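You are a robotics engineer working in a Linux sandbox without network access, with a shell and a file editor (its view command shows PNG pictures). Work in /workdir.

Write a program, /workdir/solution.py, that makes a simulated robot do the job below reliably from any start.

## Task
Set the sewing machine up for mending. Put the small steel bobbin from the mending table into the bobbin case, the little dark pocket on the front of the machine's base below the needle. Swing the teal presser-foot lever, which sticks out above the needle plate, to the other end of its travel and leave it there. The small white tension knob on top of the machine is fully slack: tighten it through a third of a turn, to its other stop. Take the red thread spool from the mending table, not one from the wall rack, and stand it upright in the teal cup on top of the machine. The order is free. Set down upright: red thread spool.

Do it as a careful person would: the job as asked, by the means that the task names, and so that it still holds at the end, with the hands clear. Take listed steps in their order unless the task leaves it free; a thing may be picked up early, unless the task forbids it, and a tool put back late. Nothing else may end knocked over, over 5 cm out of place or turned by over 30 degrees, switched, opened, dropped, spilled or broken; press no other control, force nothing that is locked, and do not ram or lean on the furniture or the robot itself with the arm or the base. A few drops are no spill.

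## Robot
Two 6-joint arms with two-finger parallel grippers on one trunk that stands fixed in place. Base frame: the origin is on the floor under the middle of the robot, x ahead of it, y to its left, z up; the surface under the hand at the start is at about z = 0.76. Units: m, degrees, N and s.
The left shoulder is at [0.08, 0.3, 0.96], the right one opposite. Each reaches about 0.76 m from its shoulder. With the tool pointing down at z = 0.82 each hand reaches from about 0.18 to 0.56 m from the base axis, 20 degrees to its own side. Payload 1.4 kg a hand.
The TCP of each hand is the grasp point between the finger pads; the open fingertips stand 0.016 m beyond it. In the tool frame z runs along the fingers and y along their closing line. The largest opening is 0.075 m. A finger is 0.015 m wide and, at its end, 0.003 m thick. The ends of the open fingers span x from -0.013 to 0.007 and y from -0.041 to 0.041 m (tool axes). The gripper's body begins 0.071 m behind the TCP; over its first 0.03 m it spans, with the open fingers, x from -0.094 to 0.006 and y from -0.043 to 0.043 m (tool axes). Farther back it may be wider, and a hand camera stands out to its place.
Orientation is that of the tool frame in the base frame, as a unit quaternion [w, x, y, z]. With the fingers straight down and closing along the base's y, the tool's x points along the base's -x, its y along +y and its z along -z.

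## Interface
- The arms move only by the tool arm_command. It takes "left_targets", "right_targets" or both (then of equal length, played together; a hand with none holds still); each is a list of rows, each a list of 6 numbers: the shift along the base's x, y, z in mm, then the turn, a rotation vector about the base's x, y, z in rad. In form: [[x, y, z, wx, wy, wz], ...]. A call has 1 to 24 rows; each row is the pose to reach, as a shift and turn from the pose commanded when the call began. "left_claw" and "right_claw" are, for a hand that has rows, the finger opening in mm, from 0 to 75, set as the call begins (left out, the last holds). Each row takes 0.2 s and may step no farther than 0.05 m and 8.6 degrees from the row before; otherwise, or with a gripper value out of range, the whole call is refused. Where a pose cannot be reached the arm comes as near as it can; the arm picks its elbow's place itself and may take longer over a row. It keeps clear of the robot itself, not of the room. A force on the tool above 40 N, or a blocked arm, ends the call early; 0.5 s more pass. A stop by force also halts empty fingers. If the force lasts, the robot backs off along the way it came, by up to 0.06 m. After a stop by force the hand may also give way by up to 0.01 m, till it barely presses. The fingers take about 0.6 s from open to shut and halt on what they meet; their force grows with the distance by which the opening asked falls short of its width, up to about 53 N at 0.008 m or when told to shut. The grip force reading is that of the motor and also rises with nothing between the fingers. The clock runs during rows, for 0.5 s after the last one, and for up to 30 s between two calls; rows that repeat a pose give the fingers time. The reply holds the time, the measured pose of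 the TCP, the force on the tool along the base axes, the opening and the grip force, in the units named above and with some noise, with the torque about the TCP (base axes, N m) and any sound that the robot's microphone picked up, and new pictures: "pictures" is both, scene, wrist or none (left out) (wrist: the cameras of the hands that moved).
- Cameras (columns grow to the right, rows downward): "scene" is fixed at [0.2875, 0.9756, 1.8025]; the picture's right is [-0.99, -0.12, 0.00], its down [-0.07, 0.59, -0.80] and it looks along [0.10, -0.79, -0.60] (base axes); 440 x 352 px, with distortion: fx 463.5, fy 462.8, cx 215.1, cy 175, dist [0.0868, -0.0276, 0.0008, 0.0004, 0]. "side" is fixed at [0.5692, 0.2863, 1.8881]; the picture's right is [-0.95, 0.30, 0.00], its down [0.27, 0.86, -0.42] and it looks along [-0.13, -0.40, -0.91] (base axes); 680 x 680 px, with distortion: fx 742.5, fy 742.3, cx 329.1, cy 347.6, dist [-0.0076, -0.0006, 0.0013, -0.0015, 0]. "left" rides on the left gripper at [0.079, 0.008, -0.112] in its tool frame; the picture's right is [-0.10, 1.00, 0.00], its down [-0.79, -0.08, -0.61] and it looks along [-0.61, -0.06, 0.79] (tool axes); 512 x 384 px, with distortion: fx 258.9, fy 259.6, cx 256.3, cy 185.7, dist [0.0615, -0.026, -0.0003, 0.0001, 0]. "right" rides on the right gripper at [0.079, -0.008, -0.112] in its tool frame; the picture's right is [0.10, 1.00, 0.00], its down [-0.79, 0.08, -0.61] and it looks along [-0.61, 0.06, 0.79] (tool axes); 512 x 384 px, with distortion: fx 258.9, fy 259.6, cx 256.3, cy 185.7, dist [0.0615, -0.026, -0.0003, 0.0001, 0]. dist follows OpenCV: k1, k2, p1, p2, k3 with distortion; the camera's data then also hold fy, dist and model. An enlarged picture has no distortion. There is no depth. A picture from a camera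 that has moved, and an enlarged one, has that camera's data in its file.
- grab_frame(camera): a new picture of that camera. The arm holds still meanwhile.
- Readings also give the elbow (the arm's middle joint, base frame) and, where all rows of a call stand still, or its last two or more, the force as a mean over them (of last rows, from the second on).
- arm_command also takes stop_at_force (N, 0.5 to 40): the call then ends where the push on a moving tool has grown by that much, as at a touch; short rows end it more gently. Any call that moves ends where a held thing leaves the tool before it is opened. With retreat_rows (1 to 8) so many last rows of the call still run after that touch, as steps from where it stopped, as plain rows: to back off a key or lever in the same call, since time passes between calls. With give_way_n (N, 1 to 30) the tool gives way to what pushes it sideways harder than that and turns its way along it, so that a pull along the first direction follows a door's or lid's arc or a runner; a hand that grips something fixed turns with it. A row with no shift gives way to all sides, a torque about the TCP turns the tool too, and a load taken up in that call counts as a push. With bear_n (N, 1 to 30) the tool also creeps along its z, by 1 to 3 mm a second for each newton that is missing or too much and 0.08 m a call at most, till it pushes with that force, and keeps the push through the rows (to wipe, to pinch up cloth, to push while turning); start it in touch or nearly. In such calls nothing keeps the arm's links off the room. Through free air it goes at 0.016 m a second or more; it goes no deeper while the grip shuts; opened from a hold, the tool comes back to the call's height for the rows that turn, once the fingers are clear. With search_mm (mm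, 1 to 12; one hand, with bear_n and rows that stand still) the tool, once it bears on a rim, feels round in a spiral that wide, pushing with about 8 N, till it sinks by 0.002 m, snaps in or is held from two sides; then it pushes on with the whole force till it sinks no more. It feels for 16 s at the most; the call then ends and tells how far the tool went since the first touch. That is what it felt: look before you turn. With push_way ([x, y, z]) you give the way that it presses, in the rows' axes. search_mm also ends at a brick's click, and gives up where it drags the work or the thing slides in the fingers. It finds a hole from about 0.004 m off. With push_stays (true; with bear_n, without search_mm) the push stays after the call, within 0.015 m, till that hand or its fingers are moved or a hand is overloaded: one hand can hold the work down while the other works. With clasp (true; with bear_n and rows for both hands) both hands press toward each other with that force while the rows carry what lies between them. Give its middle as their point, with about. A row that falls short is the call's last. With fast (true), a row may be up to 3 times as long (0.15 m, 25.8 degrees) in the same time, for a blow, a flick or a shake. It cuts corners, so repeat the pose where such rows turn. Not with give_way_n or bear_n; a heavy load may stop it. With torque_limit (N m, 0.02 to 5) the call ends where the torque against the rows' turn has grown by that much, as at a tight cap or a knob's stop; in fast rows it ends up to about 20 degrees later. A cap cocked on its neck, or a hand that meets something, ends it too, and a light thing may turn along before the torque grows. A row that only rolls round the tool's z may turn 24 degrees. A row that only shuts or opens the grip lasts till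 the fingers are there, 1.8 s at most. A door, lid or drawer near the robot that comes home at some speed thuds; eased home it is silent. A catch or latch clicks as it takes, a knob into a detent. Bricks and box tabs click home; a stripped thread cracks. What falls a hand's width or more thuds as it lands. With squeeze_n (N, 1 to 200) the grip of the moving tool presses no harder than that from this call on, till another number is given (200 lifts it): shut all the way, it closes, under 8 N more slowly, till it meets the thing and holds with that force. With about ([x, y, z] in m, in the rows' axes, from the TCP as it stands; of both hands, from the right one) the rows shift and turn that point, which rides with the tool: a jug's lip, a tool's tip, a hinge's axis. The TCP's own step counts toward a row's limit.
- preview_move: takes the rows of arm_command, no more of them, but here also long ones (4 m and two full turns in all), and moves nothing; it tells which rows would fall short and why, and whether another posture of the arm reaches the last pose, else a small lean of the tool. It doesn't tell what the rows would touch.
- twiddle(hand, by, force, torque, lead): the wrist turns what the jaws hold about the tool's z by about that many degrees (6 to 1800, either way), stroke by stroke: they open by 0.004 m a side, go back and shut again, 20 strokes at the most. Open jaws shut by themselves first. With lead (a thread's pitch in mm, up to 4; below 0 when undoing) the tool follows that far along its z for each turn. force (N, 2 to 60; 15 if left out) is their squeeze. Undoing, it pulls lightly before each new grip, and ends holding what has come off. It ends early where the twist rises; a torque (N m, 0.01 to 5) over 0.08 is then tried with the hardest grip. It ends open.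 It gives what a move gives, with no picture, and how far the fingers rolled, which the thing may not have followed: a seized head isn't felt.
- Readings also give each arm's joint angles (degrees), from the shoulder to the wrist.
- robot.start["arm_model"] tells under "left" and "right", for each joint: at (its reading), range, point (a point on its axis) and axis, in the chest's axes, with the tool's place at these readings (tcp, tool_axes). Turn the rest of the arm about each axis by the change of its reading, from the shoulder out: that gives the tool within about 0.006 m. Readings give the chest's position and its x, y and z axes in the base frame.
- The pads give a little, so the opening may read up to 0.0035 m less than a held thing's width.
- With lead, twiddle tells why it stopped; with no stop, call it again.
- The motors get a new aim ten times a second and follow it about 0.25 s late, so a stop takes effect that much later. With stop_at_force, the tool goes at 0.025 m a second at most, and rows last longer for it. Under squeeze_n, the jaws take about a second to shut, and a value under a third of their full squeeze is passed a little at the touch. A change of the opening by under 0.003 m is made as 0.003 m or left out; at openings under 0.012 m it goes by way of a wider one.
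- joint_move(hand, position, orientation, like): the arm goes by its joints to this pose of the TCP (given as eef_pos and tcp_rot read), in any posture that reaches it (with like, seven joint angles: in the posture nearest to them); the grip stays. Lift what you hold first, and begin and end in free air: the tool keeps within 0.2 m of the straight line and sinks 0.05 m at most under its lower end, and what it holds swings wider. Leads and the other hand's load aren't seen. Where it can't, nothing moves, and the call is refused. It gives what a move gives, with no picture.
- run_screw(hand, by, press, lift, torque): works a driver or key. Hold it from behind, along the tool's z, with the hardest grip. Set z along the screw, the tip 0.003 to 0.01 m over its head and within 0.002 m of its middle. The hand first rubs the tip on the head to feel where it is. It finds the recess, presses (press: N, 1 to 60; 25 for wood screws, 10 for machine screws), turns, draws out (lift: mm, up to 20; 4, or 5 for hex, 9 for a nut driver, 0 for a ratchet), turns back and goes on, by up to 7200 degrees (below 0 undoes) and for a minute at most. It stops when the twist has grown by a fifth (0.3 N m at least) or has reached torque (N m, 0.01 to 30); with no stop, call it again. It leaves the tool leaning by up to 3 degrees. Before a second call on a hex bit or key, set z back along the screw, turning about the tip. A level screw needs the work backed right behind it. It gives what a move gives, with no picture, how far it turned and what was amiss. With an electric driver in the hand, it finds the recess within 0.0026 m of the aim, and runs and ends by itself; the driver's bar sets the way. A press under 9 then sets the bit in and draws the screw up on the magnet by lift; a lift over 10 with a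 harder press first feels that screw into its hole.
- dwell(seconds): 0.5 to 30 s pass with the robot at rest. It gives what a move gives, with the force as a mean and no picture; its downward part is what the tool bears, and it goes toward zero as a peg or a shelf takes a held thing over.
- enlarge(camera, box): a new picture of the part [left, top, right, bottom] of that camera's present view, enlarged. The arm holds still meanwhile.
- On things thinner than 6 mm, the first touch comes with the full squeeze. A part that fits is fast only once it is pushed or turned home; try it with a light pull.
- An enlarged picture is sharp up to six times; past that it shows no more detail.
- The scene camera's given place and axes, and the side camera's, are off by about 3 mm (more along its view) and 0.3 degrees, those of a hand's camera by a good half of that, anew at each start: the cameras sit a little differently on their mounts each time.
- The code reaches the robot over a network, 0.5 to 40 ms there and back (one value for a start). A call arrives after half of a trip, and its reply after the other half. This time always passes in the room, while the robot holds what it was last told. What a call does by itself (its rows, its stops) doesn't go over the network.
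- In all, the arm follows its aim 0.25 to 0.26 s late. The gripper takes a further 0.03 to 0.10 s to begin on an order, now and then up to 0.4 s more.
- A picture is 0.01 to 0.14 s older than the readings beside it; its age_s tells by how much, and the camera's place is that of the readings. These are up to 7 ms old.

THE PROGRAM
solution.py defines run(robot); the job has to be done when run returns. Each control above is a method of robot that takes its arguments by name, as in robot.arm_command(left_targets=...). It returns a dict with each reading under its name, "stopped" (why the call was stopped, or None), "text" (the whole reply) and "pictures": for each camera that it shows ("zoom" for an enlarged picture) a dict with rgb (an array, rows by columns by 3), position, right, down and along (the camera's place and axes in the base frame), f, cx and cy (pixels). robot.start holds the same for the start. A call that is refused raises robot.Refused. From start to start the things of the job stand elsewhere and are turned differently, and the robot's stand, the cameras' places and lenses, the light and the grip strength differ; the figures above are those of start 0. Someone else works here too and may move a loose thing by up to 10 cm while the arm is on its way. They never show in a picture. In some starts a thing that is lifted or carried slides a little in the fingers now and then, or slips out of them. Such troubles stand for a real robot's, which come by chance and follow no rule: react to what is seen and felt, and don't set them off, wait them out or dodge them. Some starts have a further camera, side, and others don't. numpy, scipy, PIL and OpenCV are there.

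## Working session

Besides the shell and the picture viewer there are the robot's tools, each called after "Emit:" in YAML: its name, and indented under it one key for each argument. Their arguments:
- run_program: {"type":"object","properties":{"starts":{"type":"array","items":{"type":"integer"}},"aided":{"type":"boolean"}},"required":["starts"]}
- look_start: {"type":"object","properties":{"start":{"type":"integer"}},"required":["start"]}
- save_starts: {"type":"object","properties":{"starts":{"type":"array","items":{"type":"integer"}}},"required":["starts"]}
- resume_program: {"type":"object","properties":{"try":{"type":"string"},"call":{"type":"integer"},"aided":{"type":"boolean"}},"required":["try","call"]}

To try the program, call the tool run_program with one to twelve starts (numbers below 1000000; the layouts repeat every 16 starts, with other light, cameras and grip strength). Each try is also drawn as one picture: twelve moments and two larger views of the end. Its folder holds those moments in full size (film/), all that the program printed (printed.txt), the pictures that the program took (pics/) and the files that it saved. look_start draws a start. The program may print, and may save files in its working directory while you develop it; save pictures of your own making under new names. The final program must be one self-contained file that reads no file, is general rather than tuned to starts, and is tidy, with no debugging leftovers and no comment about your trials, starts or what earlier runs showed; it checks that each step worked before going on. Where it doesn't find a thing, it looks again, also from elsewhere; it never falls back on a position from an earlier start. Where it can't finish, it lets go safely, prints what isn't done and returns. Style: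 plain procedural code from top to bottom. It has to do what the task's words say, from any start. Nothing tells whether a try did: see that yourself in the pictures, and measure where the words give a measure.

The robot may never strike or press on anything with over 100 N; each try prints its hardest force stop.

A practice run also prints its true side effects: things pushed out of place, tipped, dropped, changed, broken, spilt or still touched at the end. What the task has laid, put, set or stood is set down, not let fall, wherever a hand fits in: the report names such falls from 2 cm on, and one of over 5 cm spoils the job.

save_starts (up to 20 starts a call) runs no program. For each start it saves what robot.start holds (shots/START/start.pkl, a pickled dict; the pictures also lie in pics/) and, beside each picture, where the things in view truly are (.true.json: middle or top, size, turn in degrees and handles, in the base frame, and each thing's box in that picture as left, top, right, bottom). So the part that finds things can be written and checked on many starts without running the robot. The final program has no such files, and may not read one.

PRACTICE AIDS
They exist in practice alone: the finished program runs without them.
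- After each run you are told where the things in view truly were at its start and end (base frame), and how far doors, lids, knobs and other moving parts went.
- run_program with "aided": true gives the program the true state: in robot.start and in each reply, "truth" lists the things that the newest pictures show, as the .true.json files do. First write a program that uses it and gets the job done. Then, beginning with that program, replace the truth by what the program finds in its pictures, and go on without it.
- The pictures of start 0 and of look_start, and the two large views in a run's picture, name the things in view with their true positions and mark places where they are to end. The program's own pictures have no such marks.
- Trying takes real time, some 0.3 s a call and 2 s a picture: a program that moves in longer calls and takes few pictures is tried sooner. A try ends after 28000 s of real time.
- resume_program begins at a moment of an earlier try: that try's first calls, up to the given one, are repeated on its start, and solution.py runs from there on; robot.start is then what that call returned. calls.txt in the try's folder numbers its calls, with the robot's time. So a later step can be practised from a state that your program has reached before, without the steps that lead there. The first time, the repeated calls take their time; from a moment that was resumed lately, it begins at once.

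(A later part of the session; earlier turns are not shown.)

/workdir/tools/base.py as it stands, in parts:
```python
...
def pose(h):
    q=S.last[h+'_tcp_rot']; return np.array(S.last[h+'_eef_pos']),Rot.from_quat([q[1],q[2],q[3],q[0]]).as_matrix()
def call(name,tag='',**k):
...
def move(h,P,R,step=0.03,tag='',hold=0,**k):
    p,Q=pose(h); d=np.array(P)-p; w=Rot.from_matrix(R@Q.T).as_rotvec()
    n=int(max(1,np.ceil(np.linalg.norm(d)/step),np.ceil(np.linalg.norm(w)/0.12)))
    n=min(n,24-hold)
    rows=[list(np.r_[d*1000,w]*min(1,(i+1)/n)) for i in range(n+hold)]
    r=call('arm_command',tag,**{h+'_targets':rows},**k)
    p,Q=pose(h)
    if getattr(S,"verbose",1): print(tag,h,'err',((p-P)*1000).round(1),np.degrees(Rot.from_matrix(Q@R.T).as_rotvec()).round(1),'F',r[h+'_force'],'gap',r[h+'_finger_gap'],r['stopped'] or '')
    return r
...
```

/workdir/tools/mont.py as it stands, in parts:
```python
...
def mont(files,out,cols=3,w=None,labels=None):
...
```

Emit:
run_program:
  starts: [21,1000,4,12]
  aided: true

```text
start 21: the program ran to its end; ended at 40 s after 51 calls; force stops 0; side effects: none; picture: runs/006_start21/film.png
truly, at the start (base frame, m): wound bobbin middle [0.367, 0.032, 0.766], turned -172.0 degrees; sewing machine bobbin case top [0.493, 0.096, 0.792], turned -90.0 degrees; sewing machine foot lever middle [0.539, 0.052, 0.948], turned to 0.0 degrees (shut 0.0, open 35.0); sewing machine tension dial middle [0.608, 0.01, 1.06], turned to 0.0 degrees (shut 0.0, open 120.0); red thread spool middle [0.295, -0.113, 0.787], turned -155.0 degrees; sewing machine spool cup top [0.618, -0.14, 1.052], turned -90.0 degrees; blue thread spool middle [0.398, -0.3, 0.787], turned 0.0 degrees; white thread spool middle [0.408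, -0.34, 0.787], turned 0.0 degrees; denim patch middle [0.397, 0.293, 0.761], its own corners [[0.438, 0.216, 0.761], [0.463, 0.342, 0.761], [0.358, 0.369, 0.761], [0.334, 0.243, 0.761]], 100% lying open; sewing machine power switch middle [0.506, -0.2, 0.796], turned to -0.0 degrees (shut 0.0, open 20.0); sewing machine stitch dial middle [0.531, -0.175, 0.9], turned to 0.0 degrees (shut 0.0, open 120.0); bobbin winder spindle middle [0.55, -0.43, 0.8], turned to -0.0 degrees (shut 0.0, open 360.0); bobbin winder button middle [0.51, -0.47, 0.797], slid to -0.0 (shut 0.0, open 0.003); sewing machine hand wheel middle [0.608, -0.252, 1.0], turned to -0.0 degrees (shut 0.0, open 360.0); bobbin winder middle [0.538, -0.47, 0.788], turned -90.0 degrees; sewing machine middle [0.583, -0.05, 0.916], turned -90.0 degrees
truly, at the end (base frame, m): wound bobbin middle [0.367, 0.032, 0.766], turned -172.0 degrees; sewing machine bobbin case top [0.493, 0.096, 0.792], turned -90.0 degrees; sewing machine foot lever middle [0.539, 0.052, 0.948], turned to 0.2 degrees (shut 0.0, open 35.0); sewing machine tension dial middle [0.608, 0.01, 1.06], turned to 0.0 degrees (shut 0.0, open 120.0); red thread spool middle [0.295, -0.113, 0.787], turned -155.0 degrees; sewing machine spool cup top [0.618, -0.14, 1.052], turned -90.0 degrees; blue thread spool middle [0.398, -0.3, 0.787], turned 0.0 degrees; sewing machine start button middle [0.554, 0.098, 0.94], slid to -0.0 (shut 0.0, open 0.003); white thread spool middle [0.408, -0.34, 0.787], turned 0.0 degrees; sewing machine stitch dial middle [0.531, -0.175, 0.9], turned to 0.0 degrees (shut 0.0, open 120.0); sewing machine needle bar middle [0.586, 0.096, 0.914], slid to -0.0 (shut 0.0, open 0.024); sewing machine power switch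 middle [0.506, -0.2, 0.796], turned to -0.0 degrees (shut 0.0, open 20.0); sewing machine hand wheel middle [0.608, -0.252, 1.0], turned to 0.0 degrees (shut 0.0, open 360.0); sewing machine presser foot middle [0.602, 0.096, 0.869], slid to 0.0001 (shut 0.0, open 0.013); sewing machine middle [0.583, -0.05, 0.916], turned -90.0 degrees; bobbin winder spindle middle [0.55, -0.43, 0.8], turned to -0.0 degrees (shut 0.0, open 360.0)
truly, parts that move: sewing machine foot lever turns from 0 (shut) to 35 (open) degrees: 0 at the start, 0 to 0.2 on the way, 0.2 at the end; sewing machine tension dial turns from 0 (shut) to 120 (open) degrees: 0 at the start, 0 to 0 on the way, 0 at the end; sewing machine power switch turns from 0 (shut) to 20 (open) degrees: -0 at the start, -0 to -0 on the way, -0 at the end; sewing machine stitch dial turns from 0 (shut) to 120 (open) degrees: 0 at the start, 0 to 0 on the way, 0 at the end; bobbin winder spindle turns from 0 (shut) to 360 (open) degrees: -0 at the start, -0 to -0 on the way, -0 at the end; bobbin winder button slides from 0 (shut) to 3 (open) mm: -0 at the start, -0 to -0 on the way, -0 at the end; sewing machine hand wheel turns from 0 (shut) to 360 (open) degrees: -0 at the start, -0 to -0 on the way, 0 at the end; sewing machine start button slides from 0 (shut) to 3 (open) mm: -0 at the start, -0 to -0 on the way, -0 at the end

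start 1000: the program ran to its end; ended at 40 s after 51 calls; force stops 0; side effects: none; picture: runs/006_start1000/film.png
truly, at the start (base frame, m): wound bobbin middle [0.395, -0.038, 0.766], turned -174.0 degrees; sewing machine bobbin case top [0.493, 0.096, 0.792], turned -90.0 degrees; sewing machine foot lever middle [0.539, 0.052, 0.948], turned to 0.0 degrees (shut 0.0, open 35.0); sewing machine tension dial middle [0.608, 0.01, 1.06], turned to 0.0 degrees (shut 0.0, open 120.0); red thread spool middle [0.431, -0.202, 0.787], turned 71.0 degrees; sewing machine spool cup top [0.618, -0.14, 1.052], turned -90.0 degrees; blue thread spool middle [0.398, -0.3, 0.787], turned 0.0 degrees; white thread spool middle [0.408, -0.34, 0.787], turned 0.0 degrees; denim patch middle [0.397, 0.293, 0.761], its own corners [[0.438, 0.216, 0.761], [0.463, 0.342, 0.761], [0.358, 0.369, 0.761], [0.334, 0.243, 0.761]], 100% lying open; sewing machine power switch middle [0.506, -0.2, 0.796], turned to -0.0 degrees (shut 0.0, open 20.0); sewing machine stitch dial middle [0.531, -0.175, 0.9], turned to 0.0 degrees (shut 0.0, open 120.0); bobbin winder spindle middle [0.55, -0.43, 0.8], turned to -0.0 degrees (shut 0.0, open 360.0); bobbin winder button middle [0.51, -0.47, 0.797], slid to -0.0 (shut 0.0, open 0.003); sewing machine hand wheel middle [0.608, -0.252, 1.0], turned to -0.0 degrees (shut 0.0, open 360.0); bobbin winder middle [0.538, -0.47, 0.788], turned -90.0 degrees; sewing machine middle [0.583, -0.05, 0.916], turned -90.0 degrees
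truly, at the end (base frame, m): wound bobbin middle [0.395, -0.038, 0.766], turned -174.0 degrees; sewing machine bobbin case top [0.493, 0.096, 0.792], turned -90.0 degrees; sewing machine foot lever middle [0.539, 0.052, 0.948], turned to 0.0 degrees (shut 0.0, open 35.0); sewing machine tension dial middle [0.608, 0.01, 1.06], turned to 0.0 degrees (shut 0.0, open 120.0); red thread spool middle [0.431, -0.202, 0.787], turned 71.0 degrees; sewing machine spool cup top [0.618, -0.14, 1.052], turned -90.0 degrees; sewing machine start button middle [0.554, 0.098, 0.94], slid to -0.0 (shut 0.0, open 0.003); blue thread spool middle [0.398, -0.3, 0.787], turned 0.0 degrees; white thread spool middle [0.408, -0.34, 0.787], turned 0.0 degrees; sewing machine stitch dial middle [0.531, -0.175, 0.9], turned to 0.0 degrees (shut 0.0, open 120.0); sewing machine needle bar middle [0.586, 0.096, 0.914], slid to -0.0 (shut 0.0, open 0.024); sewing machine power switch middle [0.506, -0.2, 0.796], turned to -0.0 degrees (shut 0.0, open 20.0); sewing machine presser foot middle [0.602, 0.096, 0.869], slid to 0.0 (shut 0.0, open 0.013); sewing machine hand wheel middle [0.608, -0.252, 1.0], turned to 0.0 degrees (shut 0.0, open 360.0); sewing machine middle [0.583, -0.05, 0.916], turned -90.0 degrees; bobbin winder spindle middle [0.55, -0.43, 0.8], turned to -0.0 degrees (shut 0.0, open 360.0)
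truly, parts that move: sewing machine foot lever turns from 0 (shut) to 35 (open) degrees: 0 at the start, 0 to 0 on the way, 0 at the end; sewing machine tension dial turns from 0 (shut) to 120 (open) degrees: 0 at the start, 0 to 0 on the way, 0 at the end; sewing machine power switch turns from 0 (shut) to 20 (open) degrees: -0 at the start, -0 to -0 on the way, -0 at the end; sewing machine stitch dial turns from 0 (shut) to 120 (open) degrees: 0 at the start, 0 to 0 on the way, 0 at the end; bobbin winder spindle turns from 0 (shut) to 360 (open) degrees: -0 at the start, -0 to -0 on the way, -0 at the end; bobbin winder button slides from 0 (shut) to 3 (open) mm: -0 at the start, -0 to -0 on the way, -0 at the end; sewing machine hand wheel turns from 0 (shut) to 360 (open) degrees: -0 at the start, -0 to -0 on the way, 0 at the end; sewing machine start button slides from 0 (shut) to 3 (open) mm: -0 at the start, -0 to -0 on the way, -0 at the end

start 4: the program ran to its end; ended at 40 s after 51 calls; force stops 0; side effects: none; picture: runs/006_start4/film.png
truly, at the start (base frame, m): wound bobbin middle [0.468, -0.094, 0.766], turned -4.0 degrees; sewing machine bobbin case top [0.543, 0.046, 0.792], turned -90.0 degrees; sewing machine foot lever middle [0.589, 0.002, 0.948], turned to 0.0 degrees (shut 0.0, open 35.0); sewing machine tension dial middle [0.658, -0.04, 1.06], turned to 0.0 degrees (shut 0.0, open 120.0); red thread spool middle [0.463, -0.252, 0.787], turned 27.0 degrees; sewing machine spool cup top [0.668, -0.19, 1.052], turned -90.0 degrees; blue thread spool middle [0.448, -0.35, 0.787], turned 0.0 degrees; white thread spool middle [0.458, -0.39, 0.787], turned 0.0 degrees; denim patch middle [0.447, 0.243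, 0.761], its own corners [[0.488, 0.166, 0.761], [0.513, 0.292, 0.761], [0.408, 0.319, 0.761], [0.384, 0.193, 0.761]], 100% lying open; sewing machine power switch middle [0.556, -0.25, 0.796], turned to -0.0 degrees (shut 0.0, open 20.0); sewing machine stitch dial middle [0.581, -0.225, 0.9], turned to 0.0 degrees (shut 0.0, open 120.0); bobbin winder spindle middle [0.6, -0.48, 0.8], turned to -0.0 degrees (shut 0.0, open 360.0); sewing machine hand wheel middle [0.658, -0.302, 1.0], turned to -0.0 degrees (shut 0.0, open 360.0); bobbin winder button middle [0.56, -0.52, 0.797], slid to -0.0 (shut 0.0, open 0.003); bobbin winder middle [0.588, -0.52, 0.788], turned -90.0 degrees; sewing machine middle [0.633, -0.1, 0.916], turned -90.0 degrees
truly, at the end (base frame, m): wound bobbin middle [0.468, -0.094, 0.766], turned -4.0 degrees; sewing machine bobbin case top [0.543, 0.046, 0.792], turned -90.0 degrees; sewing machine foot lever middle [0.589, 0.002, 0.948], turned to 0.0 degrees (shut 0.0, open 35.0); sewing machine tension dial middle [0.658, -0.04, 1.06], turned to 0.0 degrees (shut 0.0, open 120.0); red thread spool middle [0.463, -0.252, 0.787], turned 27.0 degrees; sewing machine spool cup top [0.668, -0.19, 1.052], turned -90.0 degrees; blue thread spool middle [0.448, -0.35, 0.787], turned 0.0 degrees; sewing machine start button middle [0.604, 0.048, 0.94], slid to -0.0 (shut 0.0, open 0.003); white thread spool middle [0.458, -0.39, 0.787], turned 0.0 degrees; sewing machine stitch dial middle [0.581, -0.225, 0.9], turned to 0.0 degrees (shut 0.0, open 120.0); sewing machine power switch middle [0.556, -0.25, 0.796], turned to -0.0 degrees (shut 0.0, open 20.0); sewing machine needle bar middle [0.636, 0.046, 0.914], slid to -0.0 (shut 0.0, open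 0.024); sewing machine hand wheel middle [0.658, -0.302, 1.0], turned to -0.0 degrees (shut 0.0, open 360.0); sewing machine presser foot middle [0.652, 0.046, 0.869], slid to 0.0 (shut 0.0, open 0.013); sewing machine middle [0.633, -0.1, 0.916], turned -90.0 degrees; bobbin winder spindle middle [0.6, -0.48, 0.8], turned to -0.0 degrees (shut 0.0, open 360.0)
truly, parts that move: sewing machine foot lever turns from 0 (shut) to 35 (open) degrees: 0 at the start, 0 to 0 on the way, 0 at the end; sewing machine tension dial turns from 0 (shut) to 120 (open) degrees: 0 at the start, 0 to 0 on the way, 0 at the end; sewing machine power switch turns from 0 (shut) to 20 (open) degrees: -0 at the start, -0 to -0 on the way, -0 at the end; sewing machine stitch dial turns from 0 (shut) to 120 (open) degrees: 0 at the start, 0 to 0 on the way, 0 at the end; bobbin winder spindle turns from 0 (shut) to 360 (open) degrees: -0 at the start, -0 to -0 on the way, -0 at the end; sewing machine hand wheel turns from 0 (shut) to 360 (open) degrees: -0 at the start, -0 to -0 on the way, -0 at the end; bobbin winder button slides from 0 (shut) to 3 (open) mm: -0 at the start, -0 to -0 on the way, -0 at the end; sewing machine start button slides from 0 (shut) to 3 (open) mm: -0 at the start, -0 to -0 on the way, -0 at the end

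start 12: the program ran to its end; ended at 40 s after 51 calls; force stops 0; side effects: none; picture: runs/006_start12/film.png
truly, at the start (base frame, m): wound bobbin middle [0.411, 0.115, 0.766], turned 37.0 degrees; sewing machine bobbin case top [0.543, 0.146, 0.792], turned -90.0 degrees; sewing machine foot lever middle [0.589, 0.102, 0.948], turned to 0.0 degrees (shut 0.0, open 35.0); sewing machine tension dial middle [0.658, 0.06, 1.06], turned to 0.0 degrees (shut 0.0, open 120.0); red thread spool middle [0.388, -0.142, 0.787], turned -60.0 degrees; sewing machine spool cup top [0.668, -0.09, 1.052], turned -90.0 degrees; white thread spool middle [0.458, -0.29, 0.787], turned 0.0 degrees; blue thread spool middle [0.448, -0.25, 0.787], turned 0.0 degrees; denim patch middle [0.447, 0.343, 0.761], its own corners [[0.488, 0.266, 0.761], [0.513, 0.392, 0.761], [0.408, 0.419, 0.761], [0.384, 0.293, 0.761]], 100% lying open; bobbin winder spindle middle [0.6, -0.38, 0.8], turned to -0.0 degrees (shut 0.0, open 360.0); sewing machine power switch middle [0.556, -0.15, 0.796], turned to -0.0 degrees (shut 0.0, open 20.0); bobbin winder middle [0.588, -0.42, 0.788], turned -90.0 degrees; sewing machine stitch dial middle [0.581, -0.125, 0.9], turned to 0.0 degrees (shut 0.0, open 120.0); sewing machine start button middle [0.604, 0.148, 0.94], slid to -0.0 (shut 0.0, open 0.003); sewing machine hand wheel middle [0.658, -0.202, 1.0], turned to -0.0 degrees (shut 0.0, open 360.0); sewing machine presser foot middle [0.652, 0.146, 0.869], slid to 0.0 (shut 0.0, open 0.013)
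truly, at the end (base frame, m): wound bobbin middle [0.411, 0.115, 0.766], turned 37.0 degrees; sewing machine bobbin case top [0.543, 0.146, 0.792], turned -90.0 degrees; sewing machine foot lever middle [0.589, 0.102, 0.948], turned to 0.0 degrees (shut 0.0, open 35.0); sewing machine tension dial middle [0.658, 0.06, 1.06], turned to 0.0 degrees (shut 0.0, open 120.0); red thread spool middle [0.388, -0.142, 0.787], turned -60.0 degrees; sewing machine spool cup top [0.668, -0.09, 1.052], turned -90.0 degrees; blue thread spool middle [0.448, -0.25, 0.787], turned 0.0 degrees; white thread spool middle [0.458, -0.29, 0.787], turned 0.0 degrees; sewing machine start button middle [0.604, 0.148, 0.94], slid to -0.0 (shut 0.0, open 0.003); sewing machine stitch dial middle [0.581, -0.125, 0.9], turned to 0.0 degrees (shut 0.0, open 120.0); sewing machine power switch middle [0.556, -0.15, 0.796], turned to -0.0 degrees (shut 0.0, open 20.0); sewing machine needle bar middle [0.636, 0.146, 0.914], slid to -0.0 (shut 0.0, open 0.024); sewing machine hand wheel middle [0.658, -0.202, 1.0], turned to 0.0 degrees (shut 0.0, open 360.0); sewing machine presser foot middle [0.652, 0.146, 0.869], slid to 0.0 (shut 0.0, open 0.013); bobbin winder spindle middle [0.6, -0.38, 0.8], turned to -0.0 degrees (shut 0.0, open 360.0); bobbin winder button middle [0.56, -0.42, 0.797], slid to -0.0 (shut 0.0, open 0.003)
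truly, parts that move: sewing machine foot lever turns from 0 (shut) to 35 (open) degrees: 0 at the start, 0 to 0 on the way, 0 at the end; sewing machine tension dial turns from 0 (shut) to 120 (open) degrees: 0 at the start, 0 to 0 on the way, 0 at the end; bobbin winder spindle turns from 0 (shut) to 360 (open) degrees: -0 at the start, -0 to -0 on the way, -0 at the end; sewing machine power switch turns from 0 (shut) to 20 (open) degrees: -0 at the start, -0 to -0 on the way, -0 at the end; sewing machine stitch dial turns from 0 (shut) to 120 (open) degrees: 0 at the start, 0 to 0 on the way, 0 at the end; sewing machine start button slides from 0 (shut) to 3 (open) mm: -0 at the start, -0 to -0 on the way, -0 at the end; sewing machine hand wheel turns from 0 (shut) to 360 (open) degrees: -0 at the start, -0 to -0 on the way, 0 at the end; sewing machine presser foot slides from 0 (shut) to 13 (open) mm: 0 at the start, 0 to 0 on the way, 0 at the end
```

```bash
cd /workdir; cat > tools/data.py <<'E'
import pickle,numpy as np,cv2,glob
from scipy.spatial.transform import Rotation as Rot
def load(run):
    L=pickle.load(open(glob.glob(f'/workdir/runs/{run}*/log.pkl')[0],'rb'))
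    T={t['name']:t for t in L[0]['reply'].get('truth',[])}
    O=np.array(T['sewing machine tension dial']['pivot'])-[0.01,0.06,0.29] if T else None
    V=[]
    for e in L:
        for n,c in e['reply'].get('pictures',{}).items():
            cam=e['args']['camera'] if n=='zoom' else n
            V.append(dict(c,cam=cam,zoom=n=='zoom',tag=e['tag'],state=e['state'],O=O,run=run))
    return V,T,L
def projn(c,P):
    d=np.asarray(P)-c['position']; z=d@c['along']
    x=d@c['right']/z; y=d@c['down']/z
    k=c.get('dist',[0]*5); r2=x*x+y*y; s=1+k[0]*r2+k[1]*r2*r2
    xd=x*s+2*k[2]*x*y+k[3]*(r2+2*x*x); yd=y*s+k[2]*(r2+2*y*y)+2*k[3]*x*y
    return np.stack([c['cx']+c['f']*xd,c['cy']+c.get('fy',c['f'])*yd],-1),z
def ortho(c,axis,val,a,b,res=0.0005,grid=0.02):
    A=np.arange(a[1],a[0],-res); B=np.arange(b[1],b[0],-res); AA,BB=np.meshgrid(A,B); V=np.full_like(AA,val)
    P=np.stack([V,AA,BB],-1) if axis=='x' else np.stack([BB,AA,V],-1)
    uv,z=projn(c,P+c['O'])
    im=cv2.remap(c['rgb'],uv[...,0].astype('f4'),uv[...,1].astype('f4'),cv2.INTER_CUBIC)[...,::-1].copy()
    for g in np.arange(np.ceil(a[0]/grid)*grid,a[1],grid):
        u=int(round((a[1]-g)/res)); cv2.putText(im,'%d'%round(g*1000),(u-10,12),0,0.35,(0,255,255),1)
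        for h in np.arange(np.ceil(b[0]/grid)*grid,b[1],grid):
            v=int(round((b[1]-h)/res)); cv2.circle(im,(u,v),1,(0,0,255),-1)
    for h in np.arange(np.ceil(b[0]/grid)*grid,b[1],grid):
        cv2.putText(im,'%d'%round(h*1000),(0,int(round((b[1]-h)/res))+4),0,0.35,(0,255,255),1)
    return im
E
python3 - <<'E'
import sys; sys.path.insert(0,'tools')
from data import *; from mont import mont
V,T,L=load('006_start21')
g=lambda tag,cam:[v for v in V if v['tag']==tag and v['cam']==cam][0]
a=ortho(g('all','side'),'x',-0.04,(-0.22,0.22),(0.0,0.32))
b=ortho(g('all','side'),'x',-0.09,(-0.22,0.22),(-0.02,0.10))
c=ortho(g('all','scene'),'z',0.29,(-0.22,0.22),(-0.11,0.1))
d=ortho(g('all','side'),'z',0.07,(-0.22,0.22),(-0.13,0.1))
im=[v['rgb'][...,::-1] for v in (g('r0','right'),g('r1z','right'),g('r3z','right'),g('r5z','right'),g('l2z','left'),g('l6z','left'))]
mont([np.vstack([a,b]),np.vstack([c,d])],'tmp/m.png',2,880)
mont(im,'tmp/m2.png',3,512)
E
```

```text
(no output)
```

View /workdir/tmp/m.png

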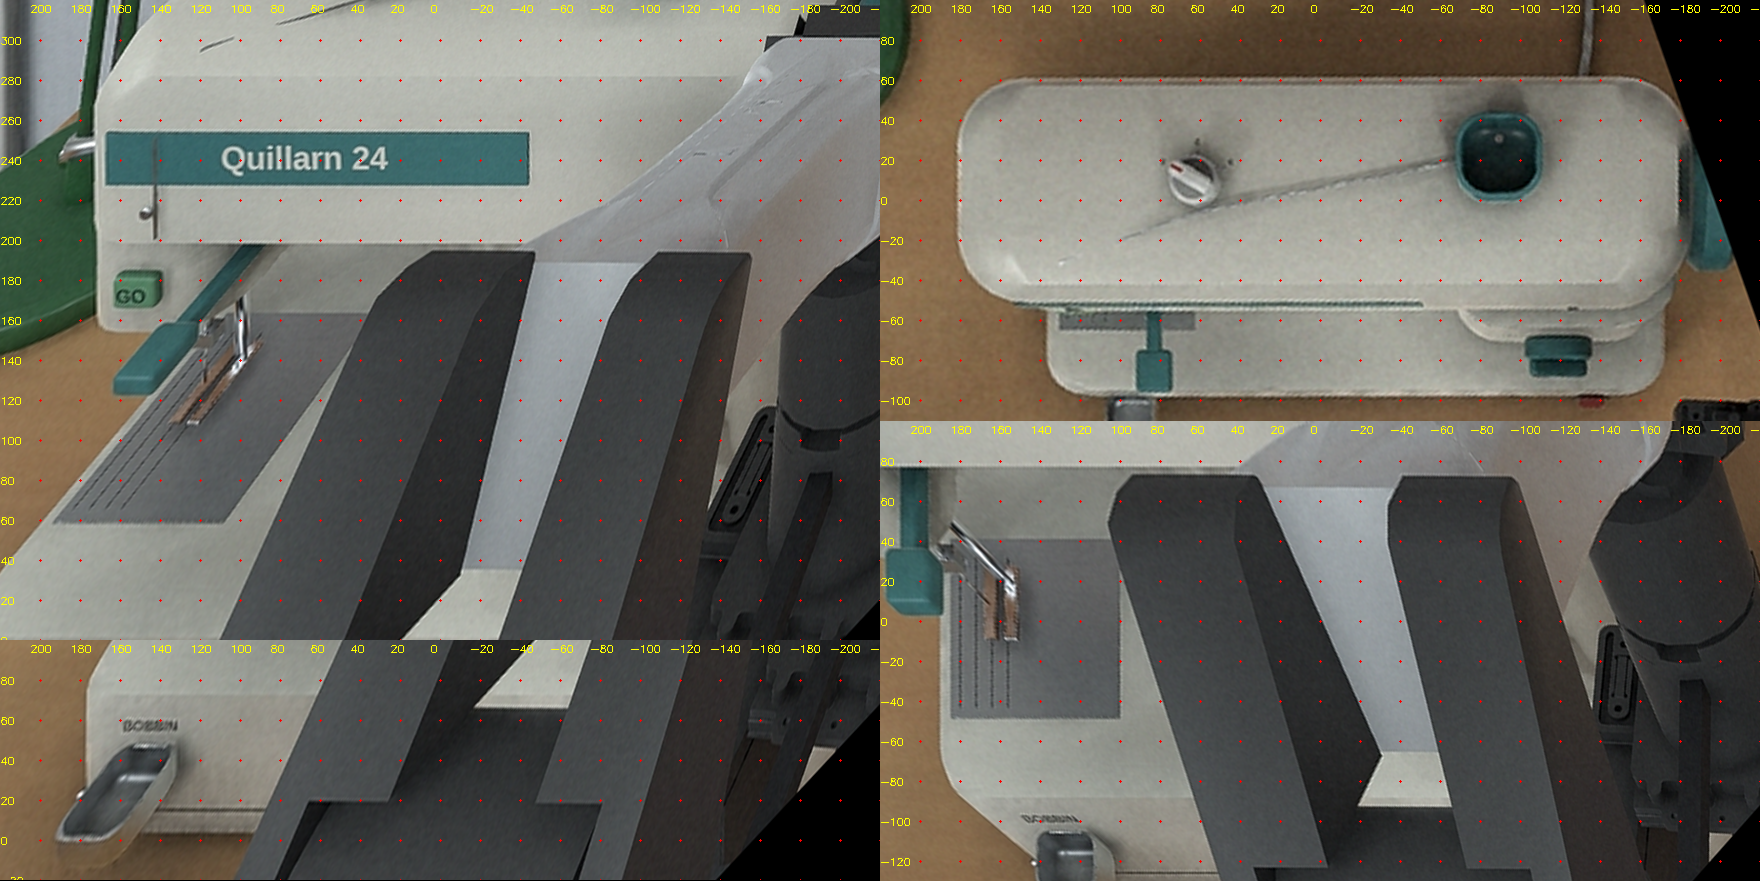

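View /workdir/tmp/m2.png

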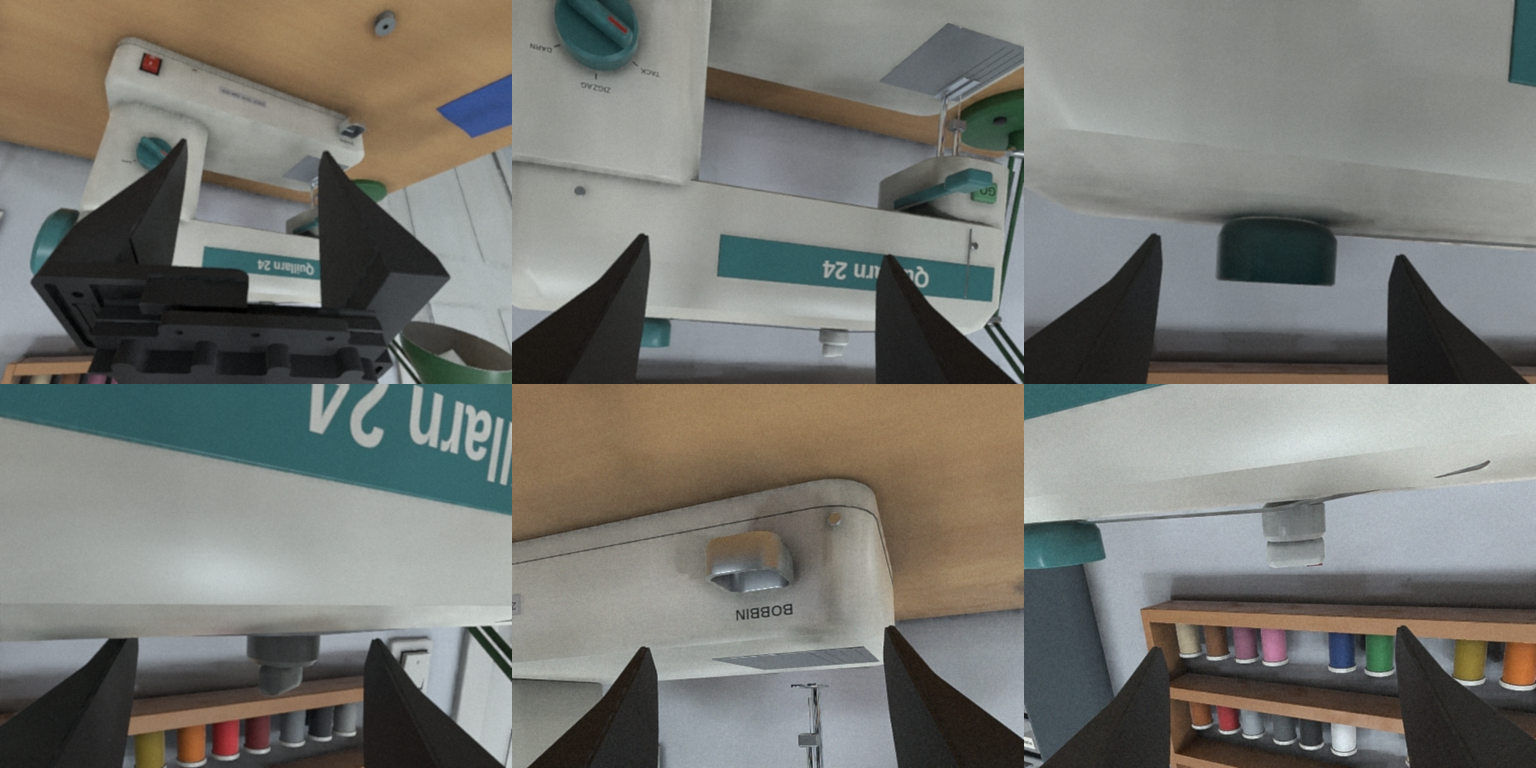

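```bash
cd /workdir; cat > tools/model.py <<'E'
import numpy as np, cv2, json, os
from scipy.spatial.transform import Rotation as Rot
from data import projn
PAR=dict(st_x=-41,st_y0=-45,st_y1=167,st_z0=228,st_z1=254,
 cup_h=21,cup_r=13,cup_z=312,cup_b=3,
 dial_x0=-58,dial_x1=-67,dial_r=17,
 wh_y0=-196,wh_y1=-208,wh_r=38,wh_r2=33,wh_y2=-213,
 sw_x=-94,sw_hy=6,sw_z0=30,sw_z1=43,
 go_x=-46,go_x0=-40,go_hy=11,go_hz=7,
 pl_x0=-48,pl_x1=42,pl_y0=100,pl_y1=185,pl_z=70.5,
 b_x0=-90,b_x1=90,b_y0=-195,b_y1=195,b_r=25,b_z0=3,b_z1=64,b_c=5,
 lv_x0=-92,lv_x1=-68,lv_hy=11,lv_hz=4,
 kn_r=12,kn_z=301, pk_h=15.5,pk_r=8,pk_z0=32,pk_z1=48, seam_z=13, seam_x=-90)
if os.path.exists('/workdir/tools/par.json'): PAR.update(json.load(open('/workdir/tools/par.json')))
def ring(x0,x1,y0,y1,r,n=5):
    o=[]
    for k,(cx,cy) in enumerate([(x1-r,y1-r),(x0+r,y1-r),(x0+r,y0+r),(x1-r,y0+r)]):
        a=(k+np.linspace(0,1,n))*np.pi/2; o.append(np.c_[cx+r*np.cos(a),cy+r*np.sin(a)])
    return np.vstack(o)
def lift(xy,v,ax=2): return np.insert(xy,ax,v,axis=1)
def circ(a,b,r,n=24):
    t=np.arange(n)*2*np.pi/n; return np.c_[a+r*np.cos(t),b+r*np.sin(t)]
def parts(p):
    class A: pass
    a=A(); a.__dict__.update(p); o={}
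    o['stripe']=('teal',lift(ring(a.st_y0,a.st_y1,a.st_z0,a.st_z1,0,1),a.st_x,0))
    c=lambda d:ring(20-a.cup_h+d,20+a.cup_h-d,-90-a.cup_h+d,-90+a.cup_h-d,a.cup_r-d)
    o['cup']=('teal',np.vstack([lift(c(a.cup_b),290.5),lift(c(0),290.5+a.cup_b*1.5),lift(c(0),a.cup_z-1),lift(c(1),a.cup_z)]))
    o['dial']=('teal',np.vstack([lift(circ(-125,140,a.dial_r),a.dial_x0,0),lift(circ(-125,140,a.dial_r),a.dial_x1,0)]))
    o['wheel']=('teal',np.vstack([lift(circ(10,240,a.wh_r),a.wh_y0,1),lift(circ(10,240,a.wh_r),a.wh_y1,1),lift(circ(10,240,a.wh_r2),a.wh_y2,1)]))
    o['switch']=('wood',lift(ring(-150-a.sw_hy,-150+a.sw_hy,a.sw_z0,a.sw_z1,0,1),a.sw_x,0))
    g=ring(148-a.go_hy,148+a.go_hy,180-a.go_hz,180+a.go_hz,2,3)
    o['go']=('green',np.vstack([lift(g,a.go_x,0),lift(g,a.go_x0,0)]))
    o['plate']=('dark',lift(ring(a.pl_x0,a.pl_x1,a.pl_y0,a.pl_y1,0,1),a.pl_z))
    b=lambda d:ring(a.b_x0+d,a.b_x1-d,a.b_y0+d,a.b_y1-d,a.b_r-d)
    o['base']=('nowood',np.vstack([lift(b(0),a.b_z0),lift(b(0),a.b_z1),lift(b(a.b_c),70)]))
    l=ring(a.lv_x0,a.lv_x1,102-a.lv_hy,102+a.lv_hy,3,3)
    o['lever']=('teal',np.vstack([lift(l,188-a.lv_hz),lift(l,188+a.lv_hz)]))
    o['knob']=('any',np.vstack([lift(circ(10,60,a.kn_r),290),lift(circ(10,60,a.kn_r),a.kn_z)]))
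    k=ring(-105-a.pk_h,-105+a.pk_h,146-a.pk_h,146+a.pk_h,a.pk_r)
    o['pocket']=('any',np.vstack([lift(k,a.pk_z0),lift(k,a.pk_z1)]))
    o['seam']=('line',np.array([[a.seam_x,-165,a.seam_z],[a.seam_x,165,a.seam_z]]))
    return {k:(c,v/1000) for k,(c,v) in o.items()}
BOXES=np.array([[[-86,-188,4],[86,188,68]],[[-55,-180,60],[65,-70,205]],[[-38,-192,200],[60,168,288]],[[-38,112,155],[55,170,205]]])/1000
def hidden(C,P):
    d=C-P; d[np.abs(d)<1e-9]=1e-9
    t0=(BOXES[:,None,0]-P)/d; t1=(BOXES[:,None,1]-P)/d
    lo=np.minimum(t0,t1).max(-1); hi=np.maximum(t0,t1).min(-1)
    return ((lo<hi)&(hi>0)&(lo<1)).any(0)
def channels(rgb,blur=0.8):
    im=cv2.GaussianBlur(rgb.astype('f4'),(0,0),blur)
    s=im[::4,::4].reshape(-1,3); m=s.mean(1); sat=(s.max(1)-s.min(1))/(m+1)
    ok=(m>90)&(sat<0.22)
    w=np.median(s[ok],0) if ok.sum()>50 else np.full(3,160.)
    im=im*(160/w).astype('f4'); R,G,B=im[...,0],im[...,1],im[...,2]
    c=(G+B)/2-R; L=(R+G+B)/3
    return dict(teal=np.clip(np.minimum(c,2*(G-R)),0,None),wood=np.clip(-c,0,None),nowood=-np.clip(-c,0,None),green=np.clip(G-np.maximum(R,B),0,None)*1.5,dark=-L,any=L,line=L)
def grip_mask(c):
    H,W=c['rgb'].shape[:2]; m=np.zeros((H,W),np.uint8)
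    if c['cam'] not in('left','right'): return m
    st=c['state']; h=c['cam']; q=st[h+'_tcp_rot']; R=Rot.from_quat([*q[1:],q[0]]).as_matrix(); p=np.array(st[h+'_eef_pos']); g=st[h+'_finger_gap']/2
    c0=c.get('read',c)
    sol=[[[x,s*y,z] for x,y,z in [(.008,g-.003,.019),(-.007,g-.003,.019),(.008,g+.005,.019),(-.007,g+.005,.019),(.009,g,-.066),(.009,g+.038,-.056),(-.09,g,-.056),(-.09,g+.038,-.056),(.009,g+.038,-.066)]] for s in(-1,1)]
    sol.append([[x,y,z] for x in(.012,-.09) for y in(-.06,.06) for z in(-.058,-.07)])
    for s in sol:
        uv,z=projn(dict(c0,dist=[0]*5),p+np.array(s)@R.T)
        cv2.fillConvexPoly(m,cv2.convexHull(uv.round().astype('i4')),1)
    if not c['zoom']: m[300:]=1
    return m
def outline(c,PP,step=6,names=None):
    """samples: part name, vertex i, j, fraction, image normal"""
    out=[]; H,W=c['rgb'].shape[:2]; C=c['position']-c['O']
    for n,(ch,V) in PP.items():
        if names and n not in names: continue
        d=V-C; z=d@c['along']; r=np.linalg.norm(V.mean(0)-C); w=(V.mean(0)-C)/r
        e1=np.cross(c['down'],w); e1/=np.linalg.norm(e1); e2=np.cross(w,e1)
        xy=np.c_[d@e1,d@e2]/np.maximum(d@w,1e-3)[:,None]
        if len(V)>2: hull=cv2.convexHull(xy.astype('f4')*1000,returnPoints=False,clockwise=False)[:,0]; I,J=hull,np.roll(hull,-1)
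        else: I,J=np.array([0]),np.array([1])
        Ln=np.linalg.norm(xy[I]-xy[J],axis=1)*c['f']; cum=np.r_[0,np.cumsum(Ln)]
        N=int(np.clip(cum[-1]/step,8,400)); s=(np.arange(N)+.5)/N*cum[-1]; k=np.searchsorted(cum,s)-1; fr=(s-cum[k])/Ln[k]
        i,j=I[k],J[k]; P=V[i]+(V[j]-V[i])*fr[:,None]; T=V[j]-V[i]; T/=np.linalg.norm(T,axis=1)[:,None]
        uv,z=projn(c,P+c['O']); t=projn(c,P+c['O']+T*1e-4)[0]-uv; t/=np.linalg.norm(t,axis=1)[:,None]+1e-12
        nn=np.c_[t[:,1],-t[:,0]]
        ok=(z>0.02)&(z>0.55*np.linalg.norm(P-C,axis=1))&(uv[:,0]>3)&(uv[:,0]<W-4)&(uv[:,1]>3)&(uv[:,1]<H-4)&~hidden(C,P)
        if n=='plate' and (C[2]-0.07)/r<0.15: ok[:]=False
        if n in('stripe','seam','switch') and -(C[0]-V[0,0])/r<0.25: ok[:]=False
        if ok.any(): out.append(dict(name=n,ch=ch,i=i[ok],j=j[ok],fr=fr[ok],P=P[ok],uv=uv[ok],n=nn[ok]))
    return out
def samp(im,uv): return cv2.remap(im,uv[...,0].astype('f4'),uv[...,1].astype('f4'),cv2.INTER_LINEAR,borderMode=cv2.BORDER_REPLICATE)
def search(c,o,rng):
    s=np.arange(-rng-2,rng+2.01,0.5); t=np.c_[-o['n'][:,1],o['n'][:,0]]
    pts=o['uv'][:,None]+s[None,:,None]*o['n'][:,None]
    pr=sum(samp(c['chan'][o['ch']],pts+k*t[:,None]) for k in(-1.5,0,1.5))/3
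    g=pr[:,:-6]-pr[:,6:]; ss=s[3:-3]; thr=10
    if o['ch']=='any': g=np.abs(g); thr=8
    if o['ch']=='line': g=np.minimum(pr[:,:-6],pr[:,6:])-pr[:,3:-3]; thr=3
    k=np.argmax((g*(1-0.4*(ss/rng)**2))[:,1:-1],1)+1; r=np.arange(len(k)); a,b,d=g[r,k-1],g[r,k],g[r,k+1]
    off=ss[k]+0.25*np.clip((a-d)/np.minimum(a-2*b+d,-1e-6),-2,2)
    f=o['uv']+off[:,None]*o['n']
    ok=(b>thr)&(b>=a)&(b>=d)&(samp(c['mask'].astype('f4'),f[None])[0]==0)
    return f,ok
def moved(c,x):
    R=Rot.from_rotvec(x[3:]).as_matrix()
    return dict(c,position=c['position']+x[:3],right=R@c['right'],down=R@c['down'],along=R@c['along'])
def prep(c):
    c['read']={k:c[k] for k in c if k in('position','right','down','along','f','cx','cy','fy','dist')}
    c['chan']=channels(c['rgb']); c['mask']=grip_mask(c); return c
def jac(c,P,n):
    u0=projn(c,P)[0]; return np.stack([((projn(moved(c,e*1e-5),P)[0]-u0)*n).sum(1)/1e-5 for e in np.eye(6)],1)
def delta(c,c0):
    A=lambda c:np.c_[c['right'],c['down'],c['along']]
    return np.r_[c['position']-c0['position'],Rot.from_matrix(A(c)@A(c0).T).as_rotvec()]
def refine(c,PP,cov,rngs=(8,5,3,3),names=None):
    c0=c; Pi=np.linalg.inv(cov); nin=0; Hm=Pi
    for rng in rngs:
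        O=outline(c,PP,names=names); P=[];N=[];F=[]
        for o in O:
            f,ok=search(c,o,rng); P.append(o['P'][ok]+c['O']); N.append(o['n'][ok]); F.append(f[ok])
        if not P or sum(map(len,P))<5: break
        P,N,F=map(np.vstack,(P,N,F))
        for it in range(4):
            r=((F-projn(c,P)[0])*N).sum(1); J=jac(c,P,N); w=1/(1+(r/(rng/4))**2)**2/1.5**2
            Hm=J.T@(J*w[:,None])+Pi
            c=moved(c,np.linalg.solve(Hm,J.T@(w*r)-Pi@delta(c,c0)))
        nin=(np.abs(r)<1).sum()
    return c,nin,Hm
def coarse(c,PP,cov,rs,names=('stripe','cup','dial','wheel','switch','go','base','plate','lever')):
    big=dict(c,cx=c['cx']+60,cy=c['cy']+60,rgb=np.zeros((c['rgb'].shape[0]+120,c['rgb'].shape[1]+120,1)))
    O=outline(big,PP,10,names); Lc=np.linalg.cholesky(cov)
    if not O: return c
    X=rs.standard_normal((4000,6))
    for sig,spread in((7,.3),(4,.12),(2,.05),(1.2,0)):
        x=X@Lc.T; Rm=Rot.from_rotvec(x[:,3:]).as_matrix(); sc=-(X**2).sum(1)*0.3; G={}
        for o in O:
            if o['ch'] not in G:
                b=cv2.GaussianBlur(c['chan'][o['ch']],(0,0),sig); m=(c['mask']==0)*sig*2.5/(8*30)
                G[o['ch']]=[cv2.copyMakeBorder((cv2.Sobel(b,-1,*d)*m).astype('f4'),1,1,1,1,cv2.BORDER_CONSTANT) for d in((1,0),(0,1))]
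            d=o['P']+c['O']-c['position']-x[:,None,:3]; d=np.einsum('kij,kni->knj',Rm,d)
            uv=projn(c,d+c['position'])[0]+1; gx,gy=[samp(g,uv) for g in G[o['ch']]]
            sc+=np.clip(-(gx*o['n'][:,0]+gy*o['n'][:,1]),0,1).sum(1)*(0.4 if o['ch'] in('dark','nowood') else 1)
        top=np.argsort(-sc)[:60]
        if spread==0: return moved(c,x[top[0]])
        X=np.vstack([X[top],np.repeat(X[top],40,0)+spread*rs.standard_normal((2400,6))])
def draw(c,PP,k=1):
    im=cv2.resize(c['rgb'][...,::-1],None,fx=k,fy=k,interpolation=cv2.INTER_CUBIC)
    for o in outline(c,PP):
        f,ok=search(c,o,3)
        for u,g in zip(o['uv'],ok): cv2.circle(im,tuple(((u+.5)*k-.5).round().astype(int)),1,(0,255,0) if g else (0,0,255),-1)
    cs,_=cv2.findContours(cv2.resize(c['mask'],None,fx=k,fy=k),1,1); cv2.drawContours(im,cs,-1,(255,128,0),1)
    return im
def hand_cov(c,pos=0.008,ang=0.05):
    st=c['state']; h=c['cam']; q=st[h+'_tcp_rot']; R=Rot.from_quat([*q[1:],q[0]]).as_matrix(); w=np.array(st[h+'_eef_pos'])+R@[-.04,0,-.22]
    d=c['position']-w; A=np.eye(6); A[:3,3:]=np.array([np.cross(e,d) for e in np.eye(3)]).T
    return A@np.diag([pos**2]*3+[ang**2]*3)@A.T
E
cat > tools/t1.py <<'E'
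import sys; sys.path.insert(0,'tools')
from data import *; from model import *; from mont import mont
PP=parts(PAR); rs=np.random.default_rng(0); ims=[]
V,T,L=load('006_start21')
for v in V:
    if v['cam'] in('left','right') and not v['zoom'] and v['tag'] in ('r0','r1','r2','r6','r7','l0','l1','l4','l5'):
        c=prep(v); cov=hand_cov(c,0.012); c=coarse(c,PP,cov,rs); c,n,H=refine(c,PP,cov)
        d=delta(c,v); print(v['tag'],n,(d[:3]*1000).round(1),np.degrees(d[3:]).round(1)); ims.append(draw(c,PP))
mont(ims,'tmp/m.png',3,512)
E
time python3 tools/t1.py
```

```text
r0 72 [8.1 0.2 1.3] [-3.1  6.2 -3. ]
r1 66 [ -0.1   1.6 -28.4] [-1.6  4.1 -2.7]
r2 58 [  2.9  -5.2 -38.2] [0.2 0.6 0.2]
r6 67 [  7.   -4.1 -24.9] [-0.1  5.5 -1.9]
r7 45 [-17.9  -2.4 -10.1] [-1.4  3.2 -1.3]
l0 93 [ 2.7 -1.  -2.8] [-2.5 -0.6  0.2]
l1 50 [ 0.9 -3.2 -1.9] [-2.2 -1.3 -0.1]
l4 57 [ 15.3  -7.5 -12.7] [-2.8 -1.4 -2.2]
l5 61 [-2.9  1.7 -2.3] [-1.6 -0.3  0.8]
real	0m2.008s
user	0m1.900s
sys	0m0.262s
```

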